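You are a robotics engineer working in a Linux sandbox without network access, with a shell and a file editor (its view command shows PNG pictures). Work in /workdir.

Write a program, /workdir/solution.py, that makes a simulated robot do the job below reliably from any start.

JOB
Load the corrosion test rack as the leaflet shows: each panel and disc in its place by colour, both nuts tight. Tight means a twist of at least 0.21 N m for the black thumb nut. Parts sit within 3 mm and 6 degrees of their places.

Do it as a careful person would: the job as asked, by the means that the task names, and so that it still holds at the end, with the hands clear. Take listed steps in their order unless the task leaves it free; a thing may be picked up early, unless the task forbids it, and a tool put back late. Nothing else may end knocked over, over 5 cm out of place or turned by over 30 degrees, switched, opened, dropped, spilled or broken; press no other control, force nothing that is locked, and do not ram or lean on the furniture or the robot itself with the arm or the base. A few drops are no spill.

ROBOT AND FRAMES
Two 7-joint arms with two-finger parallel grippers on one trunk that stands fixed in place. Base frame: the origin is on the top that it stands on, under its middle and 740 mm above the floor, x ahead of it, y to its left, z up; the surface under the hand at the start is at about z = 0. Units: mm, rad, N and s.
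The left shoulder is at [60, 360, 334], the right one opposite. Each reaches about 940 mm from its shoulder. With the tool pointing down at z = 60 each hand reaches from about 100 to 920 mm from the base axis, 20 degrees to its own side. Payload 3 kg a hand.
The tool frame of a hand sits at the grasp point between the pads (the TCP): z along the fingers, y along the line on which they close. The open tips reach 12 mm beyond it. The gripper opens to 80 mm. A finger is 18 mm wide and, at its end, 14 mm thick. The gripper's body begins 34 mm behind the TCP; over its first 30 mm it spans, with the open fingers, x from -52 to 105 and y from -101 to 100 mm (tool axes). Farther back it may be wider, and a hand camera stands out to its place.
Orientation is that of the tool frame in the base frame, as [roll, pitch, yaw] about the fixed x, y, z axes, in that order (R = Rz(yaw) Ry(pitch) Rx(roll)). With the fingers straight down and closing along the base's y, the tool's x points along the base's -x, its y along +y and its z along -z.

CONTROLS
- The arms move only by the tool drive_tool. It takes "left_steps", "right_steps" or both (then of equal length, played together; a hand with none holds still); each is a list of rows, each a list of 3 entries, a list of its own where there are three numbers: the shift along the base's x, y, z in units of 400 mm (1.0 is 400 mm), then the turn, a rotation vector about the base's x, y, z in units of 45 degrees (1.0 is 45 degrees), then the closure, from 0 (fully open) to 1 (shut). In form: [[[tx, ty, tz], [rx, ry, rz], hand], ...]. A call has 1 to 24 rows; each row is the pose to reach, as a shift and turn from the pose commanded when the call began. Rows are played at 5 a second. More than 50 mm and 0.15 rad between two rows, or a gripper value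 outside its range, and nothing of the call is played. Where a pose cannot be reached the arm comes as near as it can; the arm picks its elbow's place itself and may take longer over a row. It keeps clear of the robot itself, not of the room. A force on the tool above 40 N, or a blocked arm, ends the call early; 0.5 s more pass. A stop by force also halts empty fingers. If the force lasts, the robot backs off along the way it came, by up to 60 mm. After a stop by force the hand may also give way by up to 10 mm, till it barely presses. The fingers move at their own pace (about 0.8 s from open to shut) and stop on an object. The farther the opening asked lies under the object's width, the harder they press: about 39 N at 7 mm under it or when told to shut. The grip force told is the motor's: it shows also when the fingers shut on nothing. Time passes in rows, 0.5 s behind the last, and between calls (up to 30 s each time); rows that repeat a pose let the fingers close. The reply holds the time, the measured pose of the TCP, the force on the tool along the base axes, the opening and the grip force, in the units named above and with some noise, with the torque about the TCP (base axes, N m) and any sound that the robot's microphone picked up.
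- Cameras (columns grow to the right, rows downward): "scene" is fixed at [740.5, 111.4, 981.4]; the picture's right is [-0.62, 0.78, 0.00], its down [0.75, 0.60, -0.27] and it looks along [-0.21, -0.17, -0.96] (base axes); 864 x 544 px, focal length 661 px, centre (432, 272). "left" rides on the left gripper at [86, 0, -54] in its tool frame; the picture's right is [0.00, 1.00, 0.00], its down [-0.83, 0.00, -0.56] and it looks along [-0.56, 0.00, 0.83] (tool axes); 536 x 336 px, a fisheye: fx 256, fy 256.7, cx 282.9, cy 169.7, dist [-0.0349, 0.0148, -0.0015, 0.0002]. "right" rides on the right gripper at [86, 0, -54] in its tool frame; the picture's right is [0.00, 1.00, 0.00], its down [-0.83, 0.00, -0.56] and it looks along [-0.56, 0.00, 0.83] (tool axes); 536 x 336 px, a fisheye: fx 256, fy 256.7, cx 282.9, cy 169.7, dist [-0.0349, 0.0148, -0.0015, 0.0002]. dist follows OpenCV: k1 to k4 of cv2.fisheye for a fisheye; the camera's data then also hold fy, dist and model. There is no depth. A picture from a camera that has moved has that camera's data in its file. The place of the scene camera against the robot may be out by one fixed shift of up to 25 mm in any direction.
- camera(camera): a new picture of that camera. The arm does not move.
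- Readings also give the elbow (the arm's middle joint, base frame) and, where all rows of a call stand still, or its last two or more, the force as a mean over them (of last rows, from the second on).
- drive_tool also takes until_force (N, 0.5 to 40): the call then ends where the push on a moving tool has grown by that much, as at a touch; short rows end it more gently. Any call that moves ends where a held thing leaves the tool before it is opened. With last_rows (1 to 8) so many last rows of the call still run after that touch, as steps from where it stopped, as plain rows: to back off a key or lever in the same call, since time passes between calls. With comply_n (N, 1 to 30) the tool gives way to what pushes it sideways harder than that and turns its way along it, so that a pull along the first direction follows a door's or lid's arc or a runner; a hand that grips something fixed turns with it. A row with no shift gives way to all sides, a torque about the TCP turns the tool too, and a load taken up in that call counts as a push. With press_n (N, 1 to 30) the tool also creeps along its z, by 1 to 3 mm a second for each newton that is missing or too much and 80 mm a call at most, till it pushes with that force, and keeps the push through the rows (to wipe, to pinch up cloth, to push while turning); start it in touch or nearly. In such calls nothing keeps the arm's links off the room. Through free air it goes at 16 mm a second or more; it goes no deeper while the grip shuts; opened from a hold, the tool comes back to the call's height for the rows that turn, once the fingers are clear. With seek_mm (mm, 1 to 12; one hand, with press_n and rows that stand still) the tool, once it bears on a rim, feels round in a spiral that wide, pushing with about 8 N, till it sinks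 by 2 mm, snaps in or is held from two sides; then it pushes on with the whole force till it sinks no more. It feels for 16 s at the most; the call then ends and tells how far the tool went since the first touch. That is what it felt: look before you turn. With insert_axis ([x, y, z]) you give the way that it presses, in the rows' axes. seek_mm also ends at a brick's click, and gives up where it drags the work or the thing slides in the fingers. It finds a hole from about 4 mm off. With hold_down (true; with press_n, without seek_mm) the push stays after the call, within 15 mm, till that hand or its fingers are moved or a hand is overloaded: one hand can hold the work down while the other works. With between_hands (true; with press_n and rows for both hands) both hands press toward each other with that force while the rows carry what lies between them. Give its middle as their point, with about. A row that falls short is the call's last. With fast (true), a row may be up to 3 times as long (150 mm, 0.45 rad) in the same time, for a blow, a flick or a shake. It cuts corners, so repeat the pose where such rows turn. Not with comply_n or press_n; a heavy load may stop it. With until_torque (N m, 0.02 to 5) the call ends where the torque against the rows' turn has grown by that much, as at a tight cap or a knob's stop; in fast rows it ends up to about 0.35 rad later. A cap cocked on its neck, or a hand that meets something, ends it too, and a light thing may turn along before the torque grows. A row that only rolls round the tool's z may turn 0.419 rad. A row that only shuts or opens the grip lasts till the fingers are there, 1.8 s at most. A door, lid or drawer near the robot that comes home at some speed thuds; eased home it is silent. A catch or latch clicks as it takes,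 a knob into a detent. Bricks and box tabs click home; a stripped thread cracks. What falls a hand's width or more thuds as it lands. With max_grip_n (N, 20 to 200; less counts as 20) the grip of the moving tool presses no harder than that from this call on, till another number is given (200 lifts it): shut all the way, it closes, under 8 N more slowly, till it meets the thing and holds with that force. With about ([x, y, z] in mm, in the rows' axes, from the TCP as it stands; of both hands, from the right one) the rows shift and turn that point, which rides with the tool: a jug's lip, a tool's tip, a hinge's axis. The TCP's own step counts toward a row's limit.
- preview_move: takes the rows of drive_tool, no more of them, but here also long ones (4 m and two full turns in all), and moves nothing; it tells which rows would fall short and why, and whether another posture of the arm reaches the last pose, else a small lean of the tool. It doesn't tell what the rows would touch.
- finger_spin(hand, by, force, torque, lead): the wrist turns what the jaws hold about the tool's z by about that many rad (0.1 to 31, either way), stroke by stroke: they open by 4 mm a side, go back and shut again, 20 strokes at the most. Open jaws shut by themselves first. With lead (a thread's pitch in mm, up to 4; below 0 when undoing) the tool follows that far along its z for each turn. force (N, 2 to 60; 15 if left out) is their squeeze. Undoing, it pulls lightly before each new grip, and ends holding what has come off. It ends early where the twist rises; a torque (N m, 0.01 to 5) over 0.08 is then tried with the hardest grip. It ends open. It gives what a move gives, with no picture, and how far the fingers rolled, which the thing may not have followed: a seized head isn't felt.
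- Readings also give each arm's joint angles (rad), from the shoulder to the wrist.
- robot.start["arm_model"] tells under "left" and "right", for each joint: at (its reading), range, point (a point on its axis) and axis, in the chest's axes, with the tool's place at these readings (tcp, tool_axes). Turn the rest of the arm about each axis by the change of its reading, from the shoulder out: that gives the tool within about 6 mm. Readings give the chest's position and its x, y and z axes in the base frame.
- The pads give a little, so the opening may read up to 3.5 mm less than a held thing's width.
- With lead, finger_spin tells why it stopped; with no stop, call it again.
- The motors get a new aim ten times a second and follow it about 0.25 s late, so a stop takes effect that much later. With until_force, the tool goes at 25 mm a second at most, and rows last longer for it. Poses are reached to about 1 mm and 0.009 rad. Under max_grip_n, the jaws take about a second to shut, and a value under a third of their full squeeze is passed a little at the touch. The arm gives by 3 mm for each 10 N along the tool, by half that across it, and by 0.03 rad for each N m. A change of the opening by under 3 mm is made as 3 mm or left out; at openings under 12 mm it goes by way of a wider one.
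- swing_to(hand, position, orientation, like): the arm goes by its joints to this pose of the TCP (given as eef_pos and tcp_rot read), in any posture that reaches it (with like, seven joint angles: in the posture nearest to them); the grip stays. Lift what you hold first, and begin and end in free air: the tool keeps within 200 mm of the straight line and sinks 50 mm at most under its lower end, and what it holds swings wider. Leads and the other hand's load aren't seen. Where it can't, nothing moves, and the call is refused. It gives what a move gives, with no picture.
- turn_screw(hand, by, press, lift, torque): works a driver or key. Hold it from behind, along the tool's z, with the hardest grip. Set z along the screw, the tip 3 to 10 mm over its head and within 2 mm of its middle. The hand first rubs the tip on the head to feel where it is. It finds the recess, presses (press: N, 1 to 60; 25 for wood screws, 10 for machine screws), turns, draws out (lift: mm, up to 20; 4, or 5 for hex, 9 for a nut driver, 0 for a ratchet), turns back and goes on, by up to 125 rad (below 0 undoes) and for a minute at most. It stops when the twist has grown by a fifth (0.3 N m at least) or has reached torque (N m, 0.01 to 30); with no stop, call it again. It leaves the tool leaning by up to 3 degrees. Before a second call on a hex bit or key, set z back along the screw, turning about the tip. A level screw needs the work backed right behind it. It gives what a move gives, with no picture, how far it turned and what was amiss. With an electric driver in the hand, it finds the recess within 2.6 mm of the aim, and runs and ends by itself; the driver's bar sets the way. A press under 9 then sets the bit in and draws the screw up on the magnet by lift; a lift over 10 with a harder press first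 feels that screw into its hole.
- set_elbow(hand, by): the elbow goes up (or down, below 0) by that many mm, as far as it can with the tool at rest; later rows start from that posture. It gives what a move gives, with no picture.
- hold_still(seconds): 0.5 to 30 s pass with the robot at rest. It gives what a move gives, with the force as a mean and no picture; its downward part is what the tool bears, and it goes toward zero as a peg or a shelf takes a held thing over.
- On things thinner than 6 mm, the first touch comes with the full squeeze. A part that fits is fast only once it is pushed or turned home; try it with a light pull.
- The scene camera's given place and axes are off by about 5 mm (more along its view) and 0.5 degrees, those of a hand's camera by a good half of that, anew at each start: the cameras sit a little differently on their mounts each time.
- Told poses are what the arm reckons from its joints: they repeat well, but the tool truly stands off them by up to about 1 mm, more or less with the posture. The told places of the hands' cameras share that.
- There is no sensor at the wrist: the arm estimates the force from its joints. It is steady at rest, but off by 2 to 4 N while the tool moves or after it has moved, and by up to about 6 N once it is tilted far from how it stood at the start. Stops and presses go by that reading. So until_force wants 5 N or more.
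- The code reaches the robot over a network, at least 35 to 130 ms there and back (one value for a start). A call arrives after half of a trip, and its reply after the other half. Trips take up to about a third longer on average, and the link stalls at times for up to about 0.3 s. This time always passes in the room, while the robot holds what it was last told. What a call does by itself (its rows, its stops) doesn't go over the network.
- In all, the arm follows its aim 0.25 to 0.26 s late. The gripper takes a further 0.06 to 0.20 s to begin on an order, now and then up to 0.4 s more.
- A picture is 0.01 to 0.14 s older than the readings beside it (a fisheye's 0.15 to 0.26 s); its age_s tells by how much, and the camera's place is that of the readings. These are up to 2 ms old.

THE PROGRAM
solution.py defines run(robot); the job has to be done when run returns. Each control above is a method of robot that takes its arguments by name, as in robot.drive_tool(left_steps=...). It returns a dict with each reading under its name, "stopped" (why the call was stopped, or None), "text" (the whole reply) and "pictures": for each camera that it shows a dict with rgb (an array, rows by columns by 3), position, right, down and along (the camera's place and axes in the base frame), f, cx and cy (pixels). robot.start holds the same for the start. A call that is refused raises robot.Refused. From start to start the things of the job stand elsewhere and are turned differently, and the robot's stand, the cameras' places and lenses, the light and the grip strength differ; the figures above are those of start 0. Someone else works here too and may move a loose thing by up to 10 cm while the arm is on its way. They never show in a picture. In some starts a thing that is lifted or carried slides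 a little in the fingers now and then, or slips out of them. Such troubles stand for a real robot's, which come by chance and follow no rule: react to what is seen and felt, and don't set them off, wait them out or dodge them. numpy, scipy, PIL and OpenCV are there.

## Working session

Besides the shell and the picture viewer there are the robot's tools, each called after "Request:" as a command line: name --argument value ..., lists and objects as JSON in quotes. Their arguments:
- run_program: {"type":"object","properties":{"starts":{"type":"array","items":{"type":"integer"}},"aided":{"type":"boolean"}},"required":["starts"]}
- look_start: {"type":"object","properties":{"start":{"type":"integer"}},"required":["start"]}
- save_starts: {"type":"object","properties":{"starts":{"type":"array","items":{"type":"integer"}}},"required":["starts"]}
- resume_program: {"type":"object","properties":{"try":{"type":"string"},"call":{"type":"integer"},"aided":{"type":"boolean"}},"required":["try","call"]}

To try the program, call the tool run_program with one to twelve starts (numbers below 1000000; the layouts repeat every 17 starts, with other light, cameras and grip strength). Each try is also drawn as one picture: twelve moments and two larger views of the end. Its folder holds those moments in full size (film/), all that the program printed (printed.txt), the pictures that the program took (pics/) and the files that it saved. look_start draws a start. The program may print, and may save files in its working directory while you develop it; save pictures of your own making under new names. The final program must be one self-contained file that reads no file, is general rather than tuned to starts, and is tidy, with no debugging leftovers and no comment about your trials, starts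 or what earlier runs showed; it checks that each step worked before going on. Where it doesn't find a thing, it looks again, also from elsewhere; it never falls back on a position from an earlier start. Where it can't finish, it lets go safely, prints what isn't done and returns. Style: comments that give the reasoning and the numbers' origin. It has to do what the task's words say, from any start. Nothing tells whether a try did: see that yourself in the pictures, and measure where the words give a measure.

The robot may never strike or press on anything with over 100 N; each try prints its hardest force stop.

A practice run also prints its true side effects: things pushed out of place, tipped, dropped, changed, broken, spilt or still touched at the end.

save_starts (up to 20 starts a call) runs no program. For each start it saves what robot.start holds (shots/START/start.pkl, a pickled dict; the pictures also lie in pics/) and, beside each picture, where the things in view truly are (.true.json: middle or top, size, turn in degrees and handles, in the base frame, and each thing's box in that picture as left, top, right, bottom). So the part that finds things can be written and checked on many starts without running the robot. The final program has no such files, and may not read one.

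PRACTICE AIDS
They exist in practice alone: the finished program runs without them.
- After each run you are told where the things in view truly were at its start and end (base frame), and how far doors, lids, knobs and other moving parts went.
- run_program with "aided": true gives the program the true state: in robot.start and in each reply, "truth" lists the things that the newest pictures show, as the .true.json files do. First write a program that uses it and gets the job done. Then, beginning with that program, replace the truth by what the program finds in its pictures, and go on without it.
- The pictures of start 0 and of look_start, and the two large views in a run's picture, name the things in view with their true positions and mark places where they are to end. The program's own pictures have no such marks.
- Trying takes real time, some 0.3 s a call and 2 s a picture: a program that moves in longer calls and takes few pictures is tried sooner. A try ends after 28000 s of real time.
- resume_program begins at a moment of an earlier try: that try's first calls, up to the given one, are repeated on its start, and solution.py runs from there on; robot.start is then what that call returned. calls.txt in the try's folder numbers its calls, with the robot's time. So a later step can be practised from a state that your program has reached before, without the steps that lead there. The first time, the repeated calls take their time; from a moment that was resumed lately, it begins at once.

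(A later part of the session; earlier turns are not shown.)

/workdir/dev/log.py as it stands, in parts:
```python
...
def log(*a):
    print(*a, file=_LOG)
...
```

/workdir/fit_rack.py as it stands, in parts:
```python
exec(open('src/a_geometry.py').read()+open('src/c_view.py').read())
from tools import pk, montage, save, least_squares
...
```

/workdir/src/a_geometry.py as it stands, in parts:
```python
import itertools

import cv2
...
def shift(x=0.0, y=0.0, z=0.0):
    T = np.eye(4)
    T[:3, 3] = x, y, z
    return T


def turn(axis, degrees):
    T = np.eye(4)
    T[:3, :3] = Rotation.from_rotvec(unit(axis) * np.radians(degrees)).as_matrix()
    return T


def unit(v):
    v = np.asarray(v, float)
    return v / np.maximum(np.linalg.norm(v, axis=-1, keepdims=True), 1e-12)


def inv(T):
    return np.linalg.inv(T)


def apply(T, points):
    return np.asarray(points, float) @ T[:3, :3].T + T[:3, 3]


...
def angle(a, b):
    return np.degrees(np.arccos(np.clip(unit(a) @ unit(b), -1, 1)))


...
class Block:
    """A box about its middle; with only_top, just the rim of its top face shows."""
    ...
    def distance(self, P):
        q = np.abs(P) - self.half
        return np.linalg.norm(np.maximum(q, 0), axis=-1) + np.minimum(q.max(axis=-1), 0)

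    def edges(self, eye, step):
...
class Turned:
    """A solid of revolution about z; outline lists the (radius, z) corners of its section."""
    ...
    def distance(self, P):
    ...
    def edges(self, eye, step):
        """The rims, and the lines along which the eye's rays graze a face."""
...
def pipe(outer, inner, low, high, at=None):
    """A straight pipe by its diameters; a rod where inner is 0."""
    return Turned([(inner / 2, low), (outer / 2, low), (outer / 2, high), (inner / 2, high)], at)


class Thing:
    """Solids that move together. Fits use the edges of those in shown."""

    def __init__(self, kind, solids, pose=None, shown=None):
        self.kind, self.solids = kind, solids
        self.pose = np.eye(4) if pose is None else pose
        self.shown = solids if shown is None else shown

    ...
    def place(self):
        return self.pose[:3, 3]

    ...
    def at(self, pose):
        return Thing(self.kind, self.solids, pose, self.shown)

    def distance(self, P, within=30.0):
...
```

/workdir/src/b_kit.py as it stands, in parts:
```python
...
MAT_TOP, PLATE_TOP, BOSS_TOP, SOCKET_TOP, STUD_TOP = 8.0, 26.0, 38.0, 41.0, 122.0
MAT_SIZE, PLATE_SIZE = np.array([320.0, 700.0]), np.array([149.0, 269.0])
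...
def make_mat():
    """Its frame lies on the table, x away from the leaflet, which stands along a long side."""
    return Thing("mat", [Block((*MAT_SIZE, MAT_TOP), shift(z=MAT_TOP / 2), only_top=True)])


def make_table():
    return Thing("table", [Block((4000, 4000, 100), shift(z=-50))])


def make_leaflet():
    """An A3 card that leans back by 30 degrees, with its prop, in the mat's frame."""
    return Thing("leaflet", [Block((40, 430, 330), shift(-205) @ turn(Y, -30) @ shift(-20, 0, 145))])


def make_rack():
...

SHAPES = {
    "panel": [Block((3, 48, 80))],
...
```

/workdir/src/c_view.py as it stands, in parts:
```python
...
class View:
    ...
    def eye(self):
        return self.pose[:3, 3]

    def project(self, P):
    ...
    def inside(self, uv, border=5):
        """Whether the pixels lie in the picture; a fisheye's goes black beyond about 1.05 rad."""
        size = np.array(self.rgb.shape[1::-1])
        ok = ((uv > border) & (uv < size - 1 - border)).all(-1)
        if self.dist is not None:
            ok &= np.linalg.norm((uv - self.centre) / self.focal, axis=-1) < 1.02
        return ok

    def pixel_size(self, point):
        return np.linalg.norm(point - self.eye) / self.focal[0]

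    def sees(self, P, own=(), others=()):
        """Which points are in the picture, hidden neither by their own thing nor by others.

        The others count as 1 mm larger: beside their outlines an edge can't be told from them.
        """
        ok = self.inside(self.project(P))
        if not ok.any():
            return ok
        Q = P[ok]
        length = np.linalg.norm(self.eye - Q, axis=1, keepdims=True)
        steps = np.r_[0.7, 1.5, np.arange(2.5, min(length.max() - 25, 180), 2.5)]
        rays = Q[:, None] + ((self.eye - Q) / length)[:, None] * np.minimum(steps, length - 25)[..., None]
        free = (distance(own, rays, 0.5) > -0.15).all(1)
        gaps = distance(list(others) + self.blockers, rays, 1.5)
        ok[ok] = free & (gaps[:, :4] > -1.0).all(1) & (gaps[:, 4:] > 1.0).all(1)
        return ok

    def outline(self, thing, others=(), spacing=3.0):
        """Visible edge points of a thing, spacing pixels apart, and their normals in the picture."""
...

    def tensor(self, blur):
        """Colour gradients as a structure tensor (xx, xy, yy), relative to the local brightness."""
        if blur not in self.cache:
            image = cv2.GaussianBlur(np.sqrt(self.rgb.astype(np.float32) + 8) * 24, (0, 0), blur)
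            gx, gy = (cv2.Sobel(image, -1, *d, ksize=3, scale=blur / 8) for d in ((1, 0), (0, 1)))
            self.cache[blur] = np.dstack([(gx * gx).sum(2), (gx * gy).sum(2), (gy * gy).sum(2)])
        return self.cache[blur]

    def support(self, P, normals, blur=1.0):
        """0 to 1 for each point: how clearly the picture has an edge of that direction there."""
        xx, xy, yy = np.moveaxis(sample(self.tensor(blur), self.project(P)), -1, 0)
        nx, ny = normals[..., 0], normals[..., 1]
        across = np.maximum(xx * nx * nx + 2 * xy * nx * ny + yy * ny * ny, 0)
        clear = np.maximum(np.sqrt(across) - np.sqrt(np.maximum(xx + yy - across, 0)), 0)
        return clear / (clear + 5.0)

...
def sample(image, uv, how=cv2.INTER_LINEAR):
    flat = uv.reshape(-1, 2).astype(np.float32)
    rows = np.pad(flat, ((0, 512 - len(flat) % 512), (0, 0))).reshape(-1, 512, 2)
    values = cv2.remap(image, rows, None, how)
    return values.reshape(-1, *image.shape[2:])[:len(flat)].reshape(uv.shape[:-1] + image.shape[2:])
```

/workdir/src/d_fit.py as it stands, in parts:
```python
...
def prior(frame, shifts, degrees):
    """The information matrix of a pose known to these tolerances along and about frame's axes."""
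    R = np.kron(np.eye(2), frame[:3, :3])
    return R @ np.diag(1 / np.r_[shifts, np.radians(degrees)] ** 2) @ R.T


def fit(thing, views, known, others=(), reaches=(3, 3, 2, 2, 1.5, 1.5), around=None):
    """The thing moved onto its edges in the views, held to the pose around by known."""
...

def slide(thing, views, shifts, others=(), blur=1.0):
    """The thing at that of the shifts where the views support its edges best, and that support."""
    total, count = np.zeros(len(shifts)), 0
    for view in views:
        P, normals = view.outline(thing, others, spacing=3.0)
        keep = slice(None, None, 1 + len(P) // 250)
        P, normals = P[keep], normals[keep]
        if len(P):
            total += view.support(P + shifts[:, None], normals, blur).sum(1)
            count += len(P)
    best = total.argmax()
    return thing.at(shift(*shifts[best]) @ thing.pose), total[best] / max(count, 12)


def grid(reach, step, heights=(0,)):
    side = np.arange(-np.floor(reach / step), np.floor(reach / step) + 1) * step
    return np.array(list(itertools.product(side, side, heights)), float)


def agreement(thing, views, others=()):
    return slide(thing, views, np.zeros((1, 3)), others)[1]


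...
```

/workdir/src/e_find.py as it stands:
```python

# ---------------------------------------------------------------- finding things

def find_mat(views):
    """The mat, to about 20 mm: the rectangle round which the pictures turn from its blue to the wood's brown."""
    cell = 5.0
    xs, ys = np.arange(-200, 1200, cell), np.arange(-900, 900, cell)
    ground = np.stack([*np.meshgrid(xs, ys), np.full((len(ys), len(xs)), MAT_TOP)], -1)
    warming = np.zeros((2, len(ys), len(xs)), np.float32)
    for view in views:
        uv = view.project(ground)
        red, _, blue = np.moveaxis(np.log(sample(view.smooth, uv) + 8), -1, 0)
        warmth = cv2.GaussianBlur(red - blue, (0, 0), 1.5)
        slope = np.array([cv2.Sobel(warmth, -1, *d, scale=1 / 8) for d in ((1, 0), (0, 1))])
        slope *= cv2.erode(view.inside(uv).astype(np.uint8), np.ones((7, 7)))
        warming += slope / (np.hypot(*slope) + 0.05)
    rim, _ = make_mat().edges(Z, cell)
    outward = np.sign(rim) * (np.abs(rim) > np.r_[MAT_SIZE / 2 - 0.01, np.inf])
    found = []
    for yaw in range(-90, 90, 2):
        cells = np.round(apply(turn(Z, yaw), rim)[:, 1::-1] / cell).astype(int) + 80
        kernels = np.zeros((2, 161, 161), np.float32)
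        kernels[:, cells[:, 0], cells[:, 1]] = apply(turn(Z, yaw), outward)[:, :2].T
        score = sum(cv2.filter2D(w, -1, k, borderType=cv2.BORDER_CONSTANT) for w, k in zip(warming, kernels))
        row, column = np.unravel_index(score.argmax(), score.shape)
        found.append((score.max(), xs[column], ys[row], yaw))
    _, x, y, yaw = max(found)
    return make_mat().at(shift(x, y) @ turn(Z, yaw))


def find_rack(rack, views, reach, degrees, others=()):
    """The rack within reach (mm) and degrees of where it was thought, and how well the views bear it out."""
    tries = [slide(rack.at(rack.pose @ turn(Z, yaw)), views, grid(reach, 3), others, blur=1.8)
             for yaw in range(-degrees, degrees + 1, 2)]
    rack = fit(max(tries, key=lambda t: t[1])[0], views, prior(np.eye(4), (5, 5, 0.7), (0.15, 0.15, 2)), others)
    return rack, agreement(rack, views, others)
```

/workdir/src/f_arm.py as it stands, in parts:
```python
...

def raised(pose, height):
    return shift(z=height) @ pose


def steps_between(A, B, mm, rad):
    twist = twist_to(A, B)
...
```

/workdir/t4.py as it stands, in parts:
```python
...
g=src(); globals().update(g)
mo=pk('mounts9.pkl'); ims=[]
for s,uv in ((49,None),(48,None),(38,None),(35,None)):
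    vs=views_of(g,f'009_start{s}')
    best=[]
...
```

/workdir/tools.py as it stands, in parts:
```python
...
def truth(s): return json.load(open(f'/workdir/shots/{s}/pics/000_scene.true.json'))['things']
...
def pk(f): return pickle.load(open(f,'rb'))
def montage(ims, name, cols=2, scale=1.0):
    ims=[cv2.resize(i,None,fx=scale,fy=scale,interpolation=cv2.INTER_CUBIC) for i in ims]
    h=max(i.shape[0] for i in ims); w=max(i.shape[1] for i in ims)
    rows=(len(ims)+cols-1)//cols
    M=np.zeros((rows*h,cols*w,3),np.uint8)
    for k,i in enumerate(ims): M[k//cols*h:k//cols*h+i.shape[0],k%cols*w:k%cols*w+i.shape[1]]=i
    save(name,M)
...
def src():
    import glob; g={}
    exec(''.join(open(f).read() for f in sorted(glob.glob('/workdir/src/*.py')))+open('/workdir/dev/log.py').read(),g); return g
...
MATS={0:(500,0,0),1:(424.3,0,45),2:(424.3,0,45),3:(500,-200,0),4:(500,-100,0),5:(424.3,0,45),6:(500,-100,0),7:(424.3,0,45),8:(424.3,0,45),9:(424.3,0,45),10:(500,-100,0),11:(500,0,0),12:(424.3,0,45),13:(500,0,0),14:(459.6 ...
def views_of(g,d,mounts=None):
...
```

View /workdir/v/m.png

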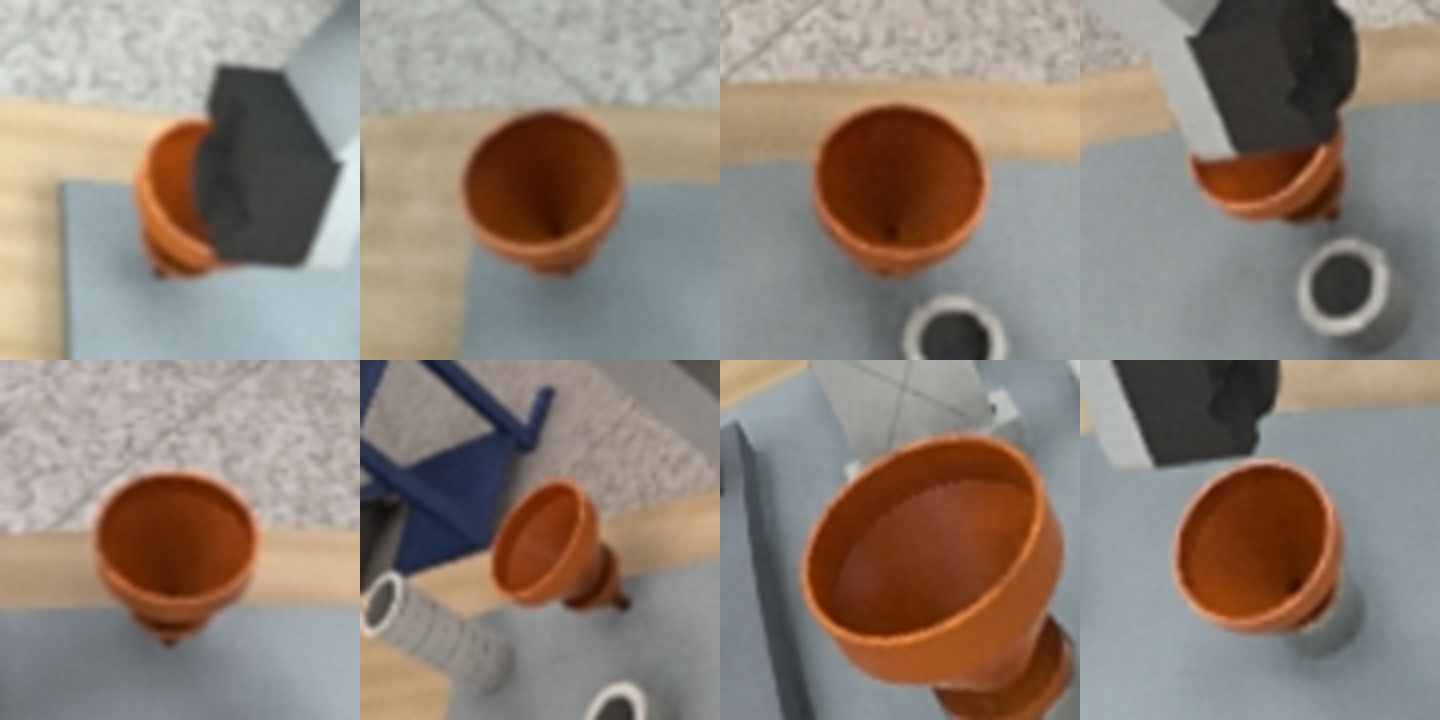

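```bash
cd /workdir && python3 - <<'EOF'
s=open('src/a_geometry.py').read()
s=s.replace("import itertools\n","import copy\nimport itertools\nfrom dataclasses import dataclass\n")
s=s.replace('''    def __init__(self, kind, solids, pose=None, shown=None):
        self.kind, self.solids = kind, solids
''','''    def __init__(self, name, solids, pose=None, shown=None):
        self.name, self.solids = name, solids
''')
s=s.replace('''        return Thing(self.kind, self.solids, pose, self.shown)
''','''        moved = copy.copy(self)
        moved.pose = pose
        return moved
''')
open('src/a_geometry.py','w').write(s)
s=open('src/b_kit.py').read()
s=s[:s.index('SHAPES = {')]+'''
@dataclass(eq=False)
class Kind:
    name: str
    solid: object
    width: float             # across the place where it is gripped
    pinch: float             # the height of that place in the part's frame
    depth: float             # and how far beyond the TCP it is held, so that the part's foot clears the fingertips
    tilts: tuple             # the angles from upright at which it lies still on a top
    reversible: bool         # whether it fits either way up
    holder: object = None    # what it may stand in on the mat, in its own frame
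    squeeze: float = 200.0   # the grip's limit in N; 20 is the least, for thin plastic


PANEL = Kind("panel", Block((3, 48, 80)), 3, 33, 0, (90,), True, Block((16, 62, 16), shift(z=-32)))
DISC = Kind("disc", Turned([(4.75, -2.5), (22.6, -2.5), (22.8, 2.3), (4.75, 2.5)]), 46, 0, 7.5, (0,), True,
            Turned([(0, -11.5), (15, -11.5), (15, -2.5), (4, -2.5), (4, 8), (0, 8)]))
SPACER = Kind("spacer", pipe(19.8, 9.6, -8, 8), 20, 0, 7, (0, 90), True)
NUT = Kind("nut", Turned([(4.2, -8), (8, -8), (8, -4), (13.4, -4), (13.4, 8), (4.2, 8)]), 28, 2, 5, (0, 90, 180), False)
TUBE = Kind("tube", Turned([(0, -45), (15, -45), (15, 45), (12, 45), (12, -42), (0, -42)]), 30, 36, 4, (0, 90), False,
            squeeze=20)
FUNNEL = Kind("funnel", Turned([(2, -36), (4, -36), (4, -10), (17, -10), (17, -6), (6, -6), (28, 24), (28, 36),
                                (26, 36), (26, 24), (2, -6)]), 56, 30, 4, (0, 72, 180), False,
              pipe(34, 24, -40, -10), squeeze=20)


class Part(Thing):
    """A part of the kit; held_up tells that it stands in its kind's holder."""

    def __init__(self, kind, colour, pose=None, held_up=False):
        super().__init__(f"{colour} {kind.name}", [kind.solid], pose)
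        self.kind, self.colour, self.held_up = kind, colour, held_up

    @property
    def tilt(self):
        tilt = angle(self.axis, Z)
        return min(tilt, 180 - tilt) if self.kind.reversible else tilt

    def holder(self):
        return Thing("holder", [self.kind.holder], self.pose)
'''
open('src/b_kit.py','w').write(s)

s=open('src/c_view.py').read()
s=s.replace('''    def tensor(self, blur):''','''    def clear(self):
        """1 where the picture shows the scene, 0 where it shows the hand or nothing."""
        if "clear" not in self.cache:
            pixels = np.dstack(np.meshgrid(*map(np.arange, self.rgb.shape[1::-1])))
            mask = self.inside(pixels).astype(np.uint8)
            for thing in self.blockers:
                for solid in thing.solids:
                    P = apply(thing.pose @ solid.at, solid.skin(12))
                    P = P[unit(P - self.eye) @ self.pose[:3, 2] > 0.3]
                    if len(P) > 2:
                        cv2.fillConvexPoly(mask, cv2.convexHull(self.project(P).astype(np.int32)), 0)
            self.cache["clear"] = cv2.erode(mask, np.ones((5, 5))).astype(np.float32)
        return self.cache["clear"]

    def tint(self, colour):
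        """0 to 1 for each pixel: how much it has that colour.

        Hues are log ratios against the picture's greys; wood reads (0.17, 0.23), copper
        (0.55, 0.47), brass (0.2, 0.8). White tops are 0.3 brighter than their surroundings,
        the nuts 1.0 darker; steel is as dark, or bright where it mirrors a lamp.
        """
        if colour not in self.cache:
            def above(value, limit):
                return np.clip((value - limit) / 0.08 + 0.5, 0, 1)

            red, green, blue = np.moveaxis(np.log(self.smooth + 8), -1, 0)
            rg, gb = red - green, green - blue
            grey = (np.hypot(rg, gb) < 0.17) & (green > 4)
            rg, gb = rg - np.median(rg[grey]), gb - np.median(gb[grey])
            light = green - np.log(cv2.medianBlur(np.ascontiguousarray(self.rgb[..., 1]), 121) + 8.0)
            plain = above(0.2, np.abs(rg)) * above(0.2, np.abs(gb)) * above(0.29, rg + gb)
            white, black = plain * above(light, 0.12), plain * above(-0.5, light)
            orange = above(rg, 0.34) * above(gb, 0.22)
            tints = {"white": white, "black": black, "steel": np.maximum(white, black),
                     "orange": orange, "copper": orange, "brass": above(gb, 0.47) * above(0.36, np.abs(rg)),
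                     "red": above(rg, 0.45) * above(0.26, gb), "green": above(-0.25, rg) * above(gb, 0.1),
                     "blue": above(-0.2, gb) * above(0, rg)}
            self.cache.update({name: tint.astype(np.float32) for name, tint in tints.items()})
        return self.cache[colour]

    def tensor(self, blur):''')
s=s.replace('''        ok = self.inside(self.project(P))
        if not ok.any():''','''        ok = self.inside(self.project(P))
        if not ok.any():''')
open('src/c_view.py','w').write(s)

s=open('src/d_fit.py').read()
s=s.replace('''def slide(thing, views, shifts, others=(), blur=1.0):
    """The thing at that of the shifts where the views support its edges best, and that support."""
    total, count = np.zeros(len(shifts)), 0
    for view in views:
        P, normals = view.outline(thing, others, spacing=3.0)
        keep = slice(None, None, 1 + len(P) // 250)
        P, normals = P[keep], normals[keep]
''','''def slide(thing, views, shifts, others=(), slack=0.0):
    """The thing at that of the shifts where the views support its edges best, and that support.

    Edges count that lie about slack (mm) off.
    """
    total, count = np.zeros(len(shifts)), 0
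    for view in views:
        blur = min((1.0, 1.6, 2.5, 4.0), key=lambda b: abs(b - slack / view.pixel_size(thing.place)))
        P, normals = view.outline(thing, others, spacing=3.0 * blur)
        keep = slice(None, None, 1 + len(P) // 250)
        P, normals = P[keep], normals[keep]
''')
open('src/d_fit.py','w').write(s)
s=open('src/e_find.py').read()
s=s.replace("grid(reach, 3), others, blur=1.8)","grid(reach, 3), others, slack=2.5)")
s+='''

def best_views(views, place, count=4):
    """The views that show a place most closely."""
    showing = [view for view in views if sample(view.clear(), view.project(place)) > 0.5]
    return sorted(showing, key=lambda view: view.pixel_size(place))[:count]


def likeness(part, views, others):
    """0 to 1: how well the views bear out the part's edges, and its colour.

    Of a white part only the faces that look up stand out, about a sixth of what is seen.
    """
    skin = part.skin(np.linalg.norm(part.kind.solid.high) / 8)
    tints = [sample(view.tint(part.colour), view.project(skin[view.sees(skin, [part], others)])) for view in views]
    tints = np.concatenate([*tints, np.zeros(5)])
    return agreement(part, views, others) * min(1.0, tints.mean() / (0.12 if part.colour == "white" else 0.5))


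def rests(kind, colour):
    """The part in each way that it may stand or lie, over the origin of a top at height 0."""
    if kind.holder:
        yield Part(kind, colour, shift(z=-apply(kind.holder.at, kind.holder.low)[2]), held_up=True)
    for tilt in kind.tilts:
        part = Part(kind, colour, turn(Y, tilt))
        yield part.at(shift(z=-lowest(part)) @ part.pose)


def lowest(part):
    return part.edges(Z, 2.0)[0][:, 2].min()


def patches(part, views, ground, limit):
    """The cells of ground (rows, columns, 3) over which the views show most of the part's colour."""
    shows, total = np.zeros(ground.shape[:2], np.float32), np.zeros(ground.shape[:2], np.float32)
    for view in views:
        uv = view.project(ground + part.place[2] * Z)
        weight = sample(view.clear(), uv) / np.linalg.norm(ground - view.eye, axis=-1).astype(np.float32)
        shows += weight * sample(view.tint(part.colour), uv)
        total += weight
    cell = np.linalg.norm(ground[1, 0, :2] - ground[0, 0, :2])
    rim = part.edges(Z, 2.0)[0][:, :2]
    radius = np.linalg.norm(rim, axis=1).max()
    side = 2 * int(radius / cell) + 1
    area = cv2.boxFilter(shows / np.maximum(total, 1e-9), -1, (side, side), normalize=False) * cell ** 2
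    least = 0.12 * cv2.contourArea(cv2.convexHull(rim.astype(np.float32)))
    # Of places that take in the whole patch, the one nearest its middle comes first.
    area = cv2.GaussianBlur(area, (0, 0), max(1, side / 6)) * np.isfinite(ground[..., 2])
    return area, least, radius
'''
open('src/e_find.py','w').write(s)
EOF
```

```text
(no output)
```

```bash
cd /workdir && python3 - <<'EOF'
s=open('src/e_find.py').read()
s=s[:s.index('def rests(kind')]+'''def rests(kind, colour):
    """The part in each way that it may stand or lie, over the origin of a top at height 0."""
    if kind.holder:
        yield Part(kind, colour, shift(z=-apply(kind.holder.at, kind.holder.low)[2]), held_up=True)
    for tilt in kind.tilts:
        part = Part(kind, colour, turn(Y, tilt))
        yield part.at(raised(part.pose, -part.rim()[:, 2].min()))


def patches(part, views, ground, searched, limit):
    """The places in ground (a grid of points) over which the views show most of the part's colour."""
    rim = part.rim()
    tops = ground + np.percentile(rim[:, 2], 75) * Z
    shows, total = np.zeros((2, *searched.shape), np.float32)
    for view in views:
        uv = view.project(tops)
        weight = sample(view.clear(), uv) / np.linalg.norm(tops - view.eye, axis=-1)
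        shows += weight * sample(view.tint(part.colour), uv)
        total += weight
    side = 2 * int(np.linalg.norm(rim[:, :2], axis=1).max() / CELL) + 1
    area = cv2.boxFilter(shows / np.maximum(total, 1e-9), -1, (side, side), normalize=False) * CELL ** 2
    # Smoothed, so that of the places which take in a whole patch its middle comes first.
    area = cv2.GaussianBlur(area, (0, 0), max(1, side / 6)) * searched
    least = 0.1 * cv2.contourArea(cv2.convexHull(rim[:, :2].astype(np.float32)))
    for _ in range(limit):
        if area.max() < least:
            break
        place = ground[np.unravel_index(area.argmax(), area.shape)]
        area[np.linalg.norm((ground - place)[..., :2], axis=-1) < 1.3 * part.kind.reach] = 0
        yield place


def settle(part, views, others, loose=False):
    """The part fitted to its edges, and its likeness. Unless loose it keeps to its rest's height and tilt."""
    known = prior(np.eye(4), (6, 6, 6), (12, 12, 12)) if loose else prior(np.eye(4), (6, 6, 0.5), (0.7, 0.7, 12))
    part = fit(part, views, known, others, reaches=(5, 4, 3, 3, 2, 2, 2, 1.5, 1.5))
    return part, likeness(part, views, others)


def find_parts(kind, colour, count, views, bench, middle=None, radius=np.inf):
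    """Up to count parts that the bench doesn't list yet, within radius of middle; each with its likeness."""
    ground, searched = bench.ground(middle, radius)
    others = bench.things()
    found = []
    for rest in rests(kind, colour):
        sure = [part for part, like in found if like > SURE]
        if rest.tilt > 1 and len(apart(sure)) >= count:
            break
        for place in patches(rest, views, ground, searched, 2 * count + 10):
            middle = place + rest.place
            near = best_views(views, middle)
            if not near or distance(bench.parts() + (sure if rest.tilt > 1 else []), middle) < 6:
                continue
            tries = [slide(rest.at(shift(*place) @ turn(Z, yaw) @ rest.pose), near, grid(kind.reach, 2.5), slack=2)
                     for yaw in rest.headings()]
            part = max(tries, key=lambda t: t[1])[0]
            part = part.at(raised(part.pose, bench.floor(part.place) - place[2]))
            part, like = settle(part, near, others)
            if like > LIKELY and distance(others, part.skin(4)).min() > -3:
                found.append((part, like))
    likes = dict(found)
    return [(part, likes[part]) for part in apart(sorted(likes, key=likes.get, reverse=True))[:count]]


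def apart(parts):
    """The parts without those that would lie inside an earlier one."""
    kept = []
    for part in parts:
        if all(np.linalg.norm(part.place - other.place) > 0.9 * max(part.kind.width, 20) for other in kept):
            kept.append(part)
    return kept
'''
s=s.replace('''# ---------------------------------------------------------------- finding things
''','''# ---------------------------------------------------------------- finding things

CELL = 4.0
# A part that is there has a likeness of about 0.5 to 0.8, an empty place one below 0.25.
SURE, LIKELY = 0.55, 0.2


class Bench:
    """What is known to stand on the table."""

    def __init__(self, mat):
        self.mat, self.table = mat, make_table()
        self.rack = make_rack().at(mat.pose)
        self.holders = []
        self.loose = []     # parts still to be fitted
        self.fitted = []    # parts on the rack, in its frame

    def parts(self):
        return self.loose + [part.at(self.rack.pose @ part.pose) for part in self.fitted]

    def things(self, but=None):
        fixed = [self.table, self.mat, make_leaflet().at(self.mat.pose), self.rack]
        return fixed + self.holders + [part for part in self.parts() if part is not but]

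    def floor(self, P):
        """The height of the top under each point: the table, the mat or the rack's plate."""
        def over(thing, size):
            return (np.abs(apply(inv(thing.pose), P)[..., :2]) < size / 2).all(-1)

        return np.where(over(self.rack, PLATE_SIZE), PLATE_TOP, np.where(over(self.mat, MAT_SIZE), MAT_TOP, 0.0))

    def ground(self, middle=None, radius=np.inf):
        """A grid of points on the tops, and which of them lie in the open within radius of middle.

        The table ends 45 mm before the mat and 230 mm beside it.
        """
        u, v = np.arange(-330, 210, CELL), np.arange(-580, 580, CELL)
        middle = np.zeros(3) if middle is None else apply(inv(self.mat.pose), middle)
        u, v = np.meshgrid(u[np.abs(u - middle[0]) < radius + 60], v[np.abs(v - middle[1]) < radius + 60])
        P = apply(self.mat.pose, np.dstack([u, v, 0 * u]))
        P[..., 2] = self.floor(P)
        return P, (np.hypot(u - middle[0], v - middle[1]) < radius) & ((u > -200) | (np.abs(v) > 220))

''')
open('src/e_find.py','w').write(s)
s=open('src/b_kit.py').read()
s=s.replace('''for thin plastic

''','''for thin plastic

    @property
    def reach(self):
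        """How far its middle may lie from that of a patch of its colour."""
        return max(10.0, 0.5 * np.linalg.norm(self.solid.high[1:]))

''')
s=s.replace('''    def holder(self):
''','''    def rim(self):
        """Points on the edges, which hold the part's extremes in every direction."""
        return self.edges(self.place + 1e6 * self.axis, 2.0)[0]

    def headings(self):
        """The turns about the vertical that make it look different, some 8 mm apart at its ends."""
        if self.kind is not PANEL and not 1 < self.tilt < 179:
            return [0]
        step = min(30, np.degrees(8 / np.linalg.norm(self.rim()[:, :2] - self.place[:2], axis=1).max()))
        return np.arange(0, 180 if self.kind.reversible else 360, step)

    def holder(self):
''')
open('src/b_kit.py','w').write(s)
s=open('src/f_arm.py').read()
s=s.replace('''def raised(pose, height):
    return shift(z=height) @ pose


''','')
open('src/f_arm.py','w').write(s)
s=open('src/a_geometry.py').read()
s=s.replace('''def unit(v):''','''def raised(T, height):
    return shift(z=height) @ T


def unit(v):''')
open('src/a_geometry.py','w').write(s)
EOF
cat > t5.py <<'EOF'
from tools import *
import sys,time
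g=src(); globals().update(g)
mo=pk('mounts9.pkl')
STOCK=[(FUNNEL,'orange',1),(DISC,'copper',2),(DISC,'brass',2),(DISC,'steel',2),(PANEL,'red',1),(PANEL,'blue',1),(PANEL,'green',1),(PANEL,'white',1),(TUBE,'white',1),(NUT,'black',2),(SPACER,'white',6)]
for s in map(int,sys.argv[1:]):
    vs=views_of(g,f'009_start{s}'); x,y,a=MATS[s%17]; M=shift(x,y)@turn(Z,a)
    for v in vs: v.pose=v.told@mo[s][v.side]
    b=Bench(make_mat().at(M)); b.rack=b.rack.at(M@shift(-35,10)); tr=truth(s%17); out=[]
    for kind,colour,n in STOCK:
        t=time.time(); r=find_parts(kind,colour,n+2,vs,b); line=''
        for i,(p,l) in enumerate(r):
            c=[np.linalg.norm(np.array(q['centre'])-p.place) for q in tr if q['name'].endswith(kind.name)]
            line+=f' {"|" if i==n else ""}{l:.2f}'+(f'e{min(c):.0f}' if c else str(apply(inv(M),p.place).round().astype(int).tolist()).replace(' ',''))+('H' if p.held_up else '')+(f't{p.tilt:.0f}' if p.tilt>10 else '')
        for p,l in r[:n]:
            b.loose.append(p)
            if p.held_up: b.holders.append(p.holder())
        out.append(f'{colour[:3]}{kind.name[:3]}({time.time()-t:.0f}s){line}')
    print(s,'; '.join(out),flush=True)
EOF
export OMP_NUM_THREADS=1; (python3 t5.py 41 > /tmp/a 2>&1 & python3 t5.py 49 > /tmp/b 2>&1; wait); cat /tmp/a /tmp/b
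```

```text
41 orafun(51s) 0.75[120,240,47]H |0.29[-107,-319,44]t180 0.26[-38,-180,44]t179; copdis(7s) 0.74e1H 0.73e1H; bradis(9s) 0.79e2H 0.77e1H; stedis(8s) 0.84e2H 0.73e1H; redpan(14s) 0.56e276H |0.54e298H 0.42e2H; blupan(19s) 0.60e2H |0.29e251H; grepan(23s) 0.33e2H; whipan(18s) 0.36e577t90 |0.35e175t90 0.35e185t90; whitub(22s) 0.53[-284,-277,15]t90 |0.42[-259,-246,15]t90 0.40[221,-526,45]; blanut(4s) 0.81[130,52,16] 0.80[150,-115,16] |0.34[-316,430,8]; whispa(13s) 0.31e187t90 0.27e464t90 0.22e474 0.21e250t90
49 orafun(22s) 0.72[130,345,36] |0.63[156,417,19]t72 0.32[-106,-318,44]t180; copdis(3s) 0.77e1H 0.72e1H; bradis(8s) 0.76e1H 0.75e1H; stedis(3s) 0.84e1H 0.80e1H |0.28e500H 0.26e553; redpan(11s) 0.43e4H |0.33e191t90 0.32e28H; blupan(13s) 0.51e254H |0.49e2H 0.34e251H; grepan(5s); whipan(14s) 0.51e176t90 |0.30e132t90 0.29e141t90; whitub(23s) 0.51[-263,344,15]t90 |0.31[74,270,23]t90 0.30[88,233,23]t90; blanut(4s) 0.79[143,-59,16] 0.77[147,31,16] |0.50[-276,292,13]t90 0.46[-257,258,13]t90; whispa(9s) 0.69e577t90 0.54e614t90 0.46e2 0.41e379t90 0.36e514t90 0.30e333t90 |0.26e521t90 0.25e319t90
```

```bash
cd /workdir && cat > t6.py <<'EOF'
from tools import *
g=src(); globals().update(g)
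ims=[]
for s,i in ((41,1),(49,7),(41,7)):
    v=views_of(g,f'009_start{s}')[i]
    for c in(('white','black','green'),('red','orange','blue')):
        m=np.dstack([v.tint(k) for k in c])*255
        m=m*(0.4+0.6*v.clear()[...,None])+(1-v.clear()[...,None])*60
        ims.append(np.ascontiguousarray(np.clip(m,0,255).astype(np.uint8)[::-1,::-1]))
montage(ims[::2]+ims[1::2],'m.png',3,1)
EOF
python3 t6.py
```

```text
(no output)
```

View /workdir/v/m.png

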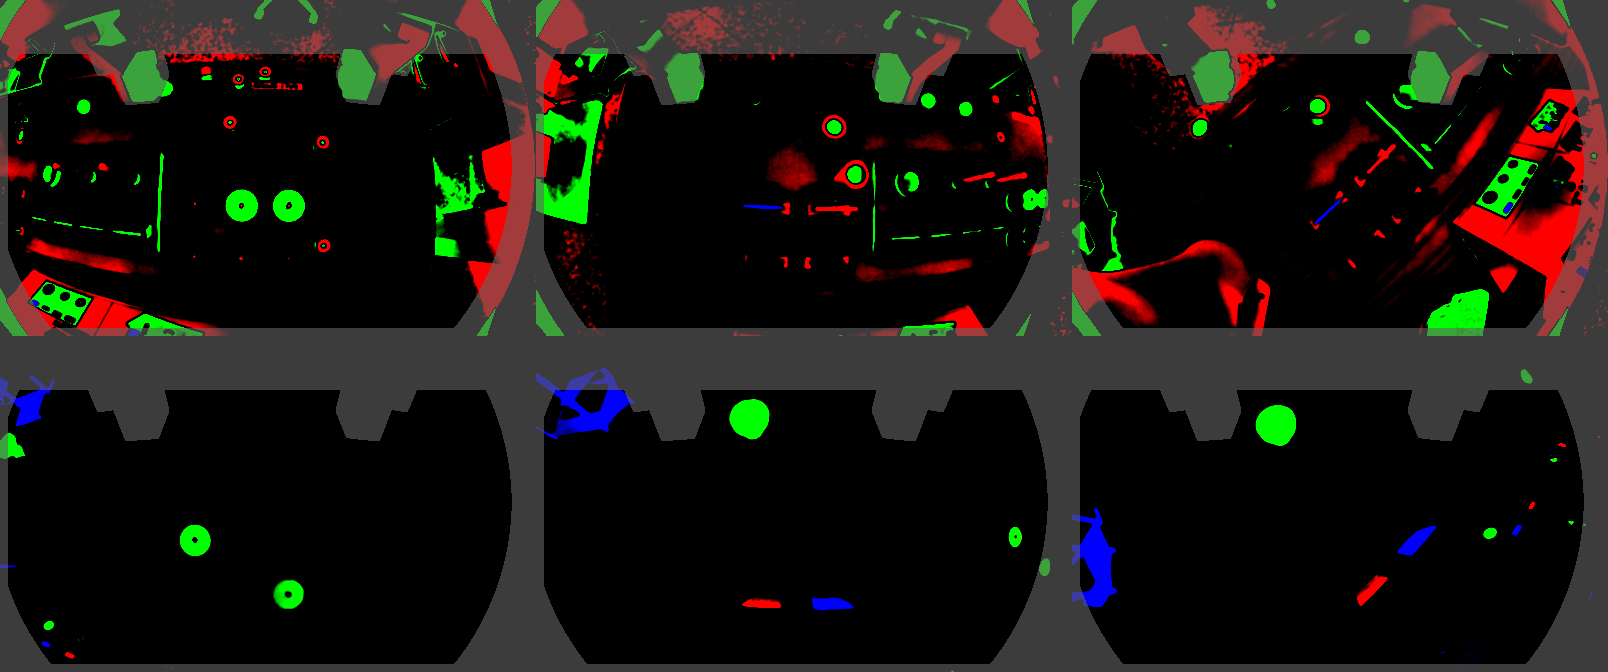

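```bash
cd /workdir && python3 - <<'EOF'
s=open('src/c_view.py').read()
s=s.replace('''            light = green - np.log(cv2.medianBlur(np.ascontiguousarray(self.rgb[..., 1]), 121) + 8.0)
''','''            light = green - np.log(cv2.medianBlur(np.ascontiguousarray(self.rgb[..., 1]), 121) + 8.0)
            # No part is 60 mm wide all over, as the lamps' pools and the robot's white shell are.
            side = int(min(200, 60 * self.focal[0] / self.eye[2]))
            spot = cv2.morphologyEx(cv2.GaussianBlur(green, (0, 0), 0.8), cv2.MORPH_TOPHAT, np.ones((side, side)))
''')
s=s.replace("white, black = plain * above(light, 0.12), plain * above(-0.5, light)","white, black = plain * above(light, 0.1) * above(spot, 0.16), plain * above(-0.5, light)")
s=s.replace('''"steel": np.maximum(white, black),
''','''"steel": np.maximum(white, black),
                     "collector": np.maximum(white, black),
''')
s=s.replace('''                    P = P[unit(P - self.eye) @ self.pose[:3, 2] > 0.3]
''','''                    P = P[unit(P - self.eye) @ self.pose[:3, 2] > 0.4]
''')
open('src/c_view.py','w').write(s)
s=open('src/e_find.py').read()
a=s.index("    shows, total = np.zeros((2"); b=s.index("    least = 0.1")
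s=s[:a]+'''    side = 2 * int(np.linalg.norm(rim[:, :2], axis=1).max() / CELL) + 1
    shows, total = np.zeros((2, *searched.shape), np.float32)
    for view in views:
        uv = view.project(tops)
        clear = sample(view.clear(), uv)
        area = cv2.boxFilter(clear * sample(view.tint(part.colour), uv), -1, (side, side), normalize=False)
        weight = clear * (400 / np.linalg.norm(tops - view.eye, axis=-1)) ** 3
        # By their roots, so that what all views show counts for more than what only one does.
        shows += weight * np.sqrt(np.maximum(area, 0))
        total += weight
    # Smoothed, so that of the places which take in a whole patch its middle comes first.
    area = cv2.GaussianBlur((CELL * shows / (total + 0.1)) ** 2, (0, 0), max(1, side / 6)) * searched
'''+s[b:]
s=s.replace('''    others = bench.things()
    found = []
''','''    others = bench.things()
    searched &= distance(bench.parts() + bench.holders, ground + 8 * Z) > 4
    found = []
''')
s=s.replace("0.12 if part.colour == \"white\" else 0.5","0.12 if part.colour in (\"white\", \"collector\") else 0.5")
s=s.replace('''        return P, (np.hypot(u - middle[0], v - middle[1]) < radius) & ((u > -200) | (np.abs(v) > 220))''','''        return P, (np.hypot(u - middle[0], v - middle[1]) < radius) & (distance(self.walls, P + 8 * Z) > 4)''')
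s=s.replace('''    def __init__(self, mat):
        self.mat, self.table = mat, make_table()
''','''    def __init__(self, mat, shoulders):
        self.mat, self.table = mat, make_table()
        self.walls = [make_leaflet().at(mat.pose), *(make_base(shoulder) for shoulder in shoulders)]
''')
s=s.replace("[self.table, self.mat, make_leaflet().at(self.mat.pose), self.rack]","[self.table, self.mat, self.rack, *self.walls]")
s=s.replace("    return agreement(part, views, others) * min","    return agreement(part, views, others) * min")
open('src/e_find.py','w').write(s)
s=open('src/b_kit.py').read()
s=s.replace('''    return Thing("leaflet", [Block((40, 430, 330), shift(-205) @ turn(Y, -30) @ shift(-20, 0, 145))])
''','''    return Thing("leaflet", [Block((20, 430, 320), shift(-205) @ turn(Y, -30) @ shift(-10, 0, 150)),
                             Block((160, 430, 20), shift(-305, 0, 10))])


def make_base(shoulder):
    """The part of an arm that stands on the table."""
    return Thing("base", [pipe(220, 0, 0, 140), pipe(160, 0, 140, 400)], shift(*shoulder[:2]))
''')
open('src/b_kit.py','w').write(s)
s=open('src/d_fit.py').read()
s=s.replace("total[best] / max(count, 12)","total[best] / (count + 8)")
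open('src/d_fit.py','w').write(s)
s=open('t5.py').read()
s=s.replace("b=Bench(make_mat().at(M));","b=Bench(make_mat().at(M),[np.array((60,360,0)),np.array((60,-360,0))])\n    for v in vs: v.blockers+=b.walls\n   ").replace("(TUBE,'white',1)","(TUBE,'collector',1)").replace("n+2,vs","n+EX,vs").replace("for s in map","EX=int(sys.argv.pop(1))\nfor s in map")
open('t5.py','w').write(s)
EOF
export OMP_NUM_THREADS=1; (python3 t5.py 1 41 48 > /tmp/a 2>&1 & python3 t5.py 1 49 35 > /tmp/b 2>&1; wait); cat /tmp/a /tmp/b
```

```text
41 orafun(54s) 0.73[120,240,46] |0.29[-107,-319,44]t180; copdis(7s) 0.72e1H 0.71e1H; bradis(9s) 0.77e2H 0.75e1H; stedis(10s) 0.81e2H 0.71e1H; redpan(13s) 0.41e2H |0.35e203t90; blupan(12s) 0.60e2H; grepan(10s) 0.31e2H; whipan(23s) 0.40e3H |0.34e287H; coltub(21s) 0.43[-299,597,15]t90 |0.37[-298,292,15]t90; blanut(13s) 0.79[130,52,16] 0.76[150,-115,16] |0.39[0,96,34]; whispa(23s) 0.67e1 0.65e1 0.51e2 0.44e190t90 0.33e251t90 0.33e222t90 |0.32e207t90
48 orafun(52s) 0.68[116,229,48]H |0.33[-38,-177,44]t179; copdis(7s) 0.73e1H 0.73e1H; bradis(9s) 0.76e1H 0.73e1H; stedis(8s) 0.82e1H 0.77e2H |0.43e678H; redpan(12s) 0.53e1H; blupan(19s) 0.66e1H |0.29e323H; grepan(5s) 0.44e1H; whipan(22s) 0.52e6H |0.38e346H; coltub(15s) 0.62[10,200,54] |0.47[-348,450,15]t90; blanut(10s) 0.77[104,87,16] 0.76[115,-100,17] |0.51[-301,472,13]t90; whispa(16s) 0.69e0 0.65e1 0.64e0 0.60e0 0.58e1 0.54e744t90 |0.50e397t90
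49 orafun(32s) 0.70[124,329,48]H |0.50[163,394,19]t72; copdis(6s) 0.72e0H 0.69e1H; bradis(9s) 0.71e1H 0.70e1H; stedis(10s) 0.81e1H 0.74e1H |0.42e436H; redpan(12s) 0.40e2H |0.28e28H; blupan(15s) 0.53e2H |0.45e254H; grepan(3s); whipan(22s) 0.42e1H |0.39e127H; coltub(19s) 0.59[-1,196,53] |0.49[-289,324,15]t90; blanut(10s) 0.77[146,30,17] 0.75[141,-59,17] |0.50[-2,93,34]; whispa(24s) 0.68e1 0.63e2 0.62e1 0.61e1 0.58e1 0.50e2t90 |0.45e374t90
35 orafun(63s) 0.73[74,209,50]H |0.27[-116,-312,44]t180; copdis(8s) 0.74e1H 0.73e1H; bradis(10s) 0.77e2H 0.75e2H; stedis(10s) 0.81e2H 0.74e1H |0.21e276H; redpan(13s) 0.46e1H |0.38e220t90; blupan(17s) 0.63e2H; grepan(11s) 0.43e3H; whipan(20s) 0.43e3H |0.37e538t90; coltub(18s) 0.43[-305,597,15]t90 |0.40[-301,294,15]t90; blanut(10s) 0.76[189,-24,8] 0.72[151,105,17] |0.40[6,96,39]t90; whispa(15s) 0.68e1 0.65e1 0.61e1 0.33e195t90 0.33e837 0.29e157t90 |0.29e188t90
```

```bash
cd /workdir && cat > t7.py <<'EOF'
from tools import *
import sys,time
g=src(); globals().update(g)
mo=pk('mounts9.pkl'); ims=[]
for s in (41,35):
    vs=views_of(g,f'009_start{s}'); x,y,a=MATS[s%17]; M=shift(x,y)@turn(Z,a)
    for v in vs: v.pose=v.told@mo[s][v.side]
    b=Bench(make_mat().at(M),[np.array((60,360,0)),np.array((60,-360,0))]); b.rack=b.rack.at(M@shift(-35,10))
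    for v in vs: v.blockers+=b.walls
    G,S=b.ground()
    rest=list(rests(SPACER,'white'))[0]
    print([apply(inv(M),p)[:2].round().astype(int).tolist() for p in patches(rest,vs,G,S,22)])
    for t in truth(s%17):
        if 'spacer' in t['name']:
            p=Part(SPACER,'white',shift(*t['centre'])); near=best_views(vs,p.place); q,l=settle(p,near,b.things())
            print('  ',apply(inv(M),p.place).round(),t['tilt'],[(v.name,round(v.pixel_size(p.place),1),round(agreement(q,[v]),2)) for v in near],round(l,2),distance(b.things(),q.skin(4)).min().round(1))
    rest=list(rests(TUBE,'collector'))[0]
    print([apply(inv(M),p)[:2].round().astype(int).tolist() for p in patches(rest,vs,G,S,22)])
    ims+=[np.ascontiguousarray((v.rgb*(0.5+0.5*v.clear()[...,None])).astype(np.uint8)[::-1,::-1]) for v in vs[6:9]]
montage(ims,'m.png',3,0.9)
EOF
python3 t7.py | sed 's/np.float64//g'
```

```text
[[14, 196], [14, 212], [-138, 140], [-306, -280], [-294, -272], [-278, -264], [-322, -288], [6, 184], [-266, -256], [-250, -252], [-130, 128], [26, 204], [2, 204], [-126, 148], [18, 176], [-134, -44], [-146, 128], [86, -228], [6, 224], [178, -184], [-58, 160], [-94, -364]]
   [ 176. -279.    8.] 0 [('p007', (1.7), (0.61)), ('p040', (2.2), (0.44))] 0.57 0.1
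   [  58. -365.    8.] 0 [('p004', (1.5), (0.61)), ('p007', (1.5), (0.57)), ('p046', (1.8), (0.31)), ('p010', (1.9), (0.58))] 0.62 -0.2
   [ -94. -364.    8.] 0 [('p004', (1.5), (0.64)), ('p007', (1.5), (0.59)), ('p013', (1.8), (0.37)), ('p010', (1.8), (0.59))] 0.64 -0.2
   [ 157. -237.   16.] 0 [('p007', (1.6), (0.64)), ('p040', (2.0), (0.47))] 0.61 0.1
   [  84. -227.   16.] 0 [('p046', (1.3), (0.54)), ('p007', (1.5), (0.59)), ('p010', (1.6), (0.6)), ('p004', (1.7), (0.61))] 0.67 -0.2
   [ 178. -182.    9.] 90 [('p007', (1.7), (0.51)), ('p010', (1.7), (0.43))] 0.52 1.0
[[-262, 268], [-294, 260], [-282, 324], [-318, 372], [-282, 292], [-246, 296], [-290, 356], [-246, 240], [-254, 340], [206, 552], [110, 264], [-274, 384], [186, 468], [110, 212], [-314, 336], [-38, -292], [142, 348], [150, -116], [190, 216], [206, -528], [-230, 268], [-38, -260]]
[[-318, -292], [-306, -284], [-294, -276], [-330, -300], [-246, -252], [-262, -260], [-282, -268], [-302, -316], [-330, -336], [-314, -328], [-286, -304], [-270, -276], [-218, -232], [6, 192], [-234, -244], [-282, -284], [-250, -268], [-330, -284], [82, -340], [-130, -364], [-6, -428], [-2, 180]]
   [-130. -365.    8.] 0 [('p004', (1.5), (0.66)), ('p007', (1.5), (0.59)), ('p013', (1.8), (0.45)), ('p010', (1.8), (0.61))] 0.67 -0.1
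   [ 123. -189.   16.] 0 [('p045', (1.2), (0.55)), ('p007', (1.5), (0.65)), ('p010', (1.6), (0.64)), ('p004', (1.8), (0.64))] 0.7 0.7
   [  -5. -426.    8.] 0 [('p004', (1.4), (0.74)), ('p007', (1.6), (0.61)), ('p010', (2.0), (0.56)), ('p045', (2.0), (0.34))] 0.65 -0.1
   [ 178. -181.    8.] 0 [('p007', (1.7), (0.65)), ('p010', (1.7), (0.64)), ('p039', (1.9), (0.41))] 0.65 0.1
   [ 150. -234.   16.] 0 [('p007', (1.6), (0.65)), ('p039', (2.0), (0.37))] 0.56 0.0
   [  84. -340.   16.] 0 [('p007', (1.5), (0.61)), ('p004', (1.5), (0.64)), ('p010', (1.8), (0.59)), ('p039', (2.2), (0.3))] 0.62 -0.3
[[-262, 268], [-294, 264], [-282, 296], [-242, 344], [-254, 376], [134, 576], [-274, 400], [-242, 292], [-274, 432], [206, 464], [-262, 320], [142, 364], [-330, 436], [206, 184], [-330, 468], [-330, 344], [-254, 236], [-298, 324], [-202, -180], [-34, -292], [-290, 460], [-34, -256]]
```

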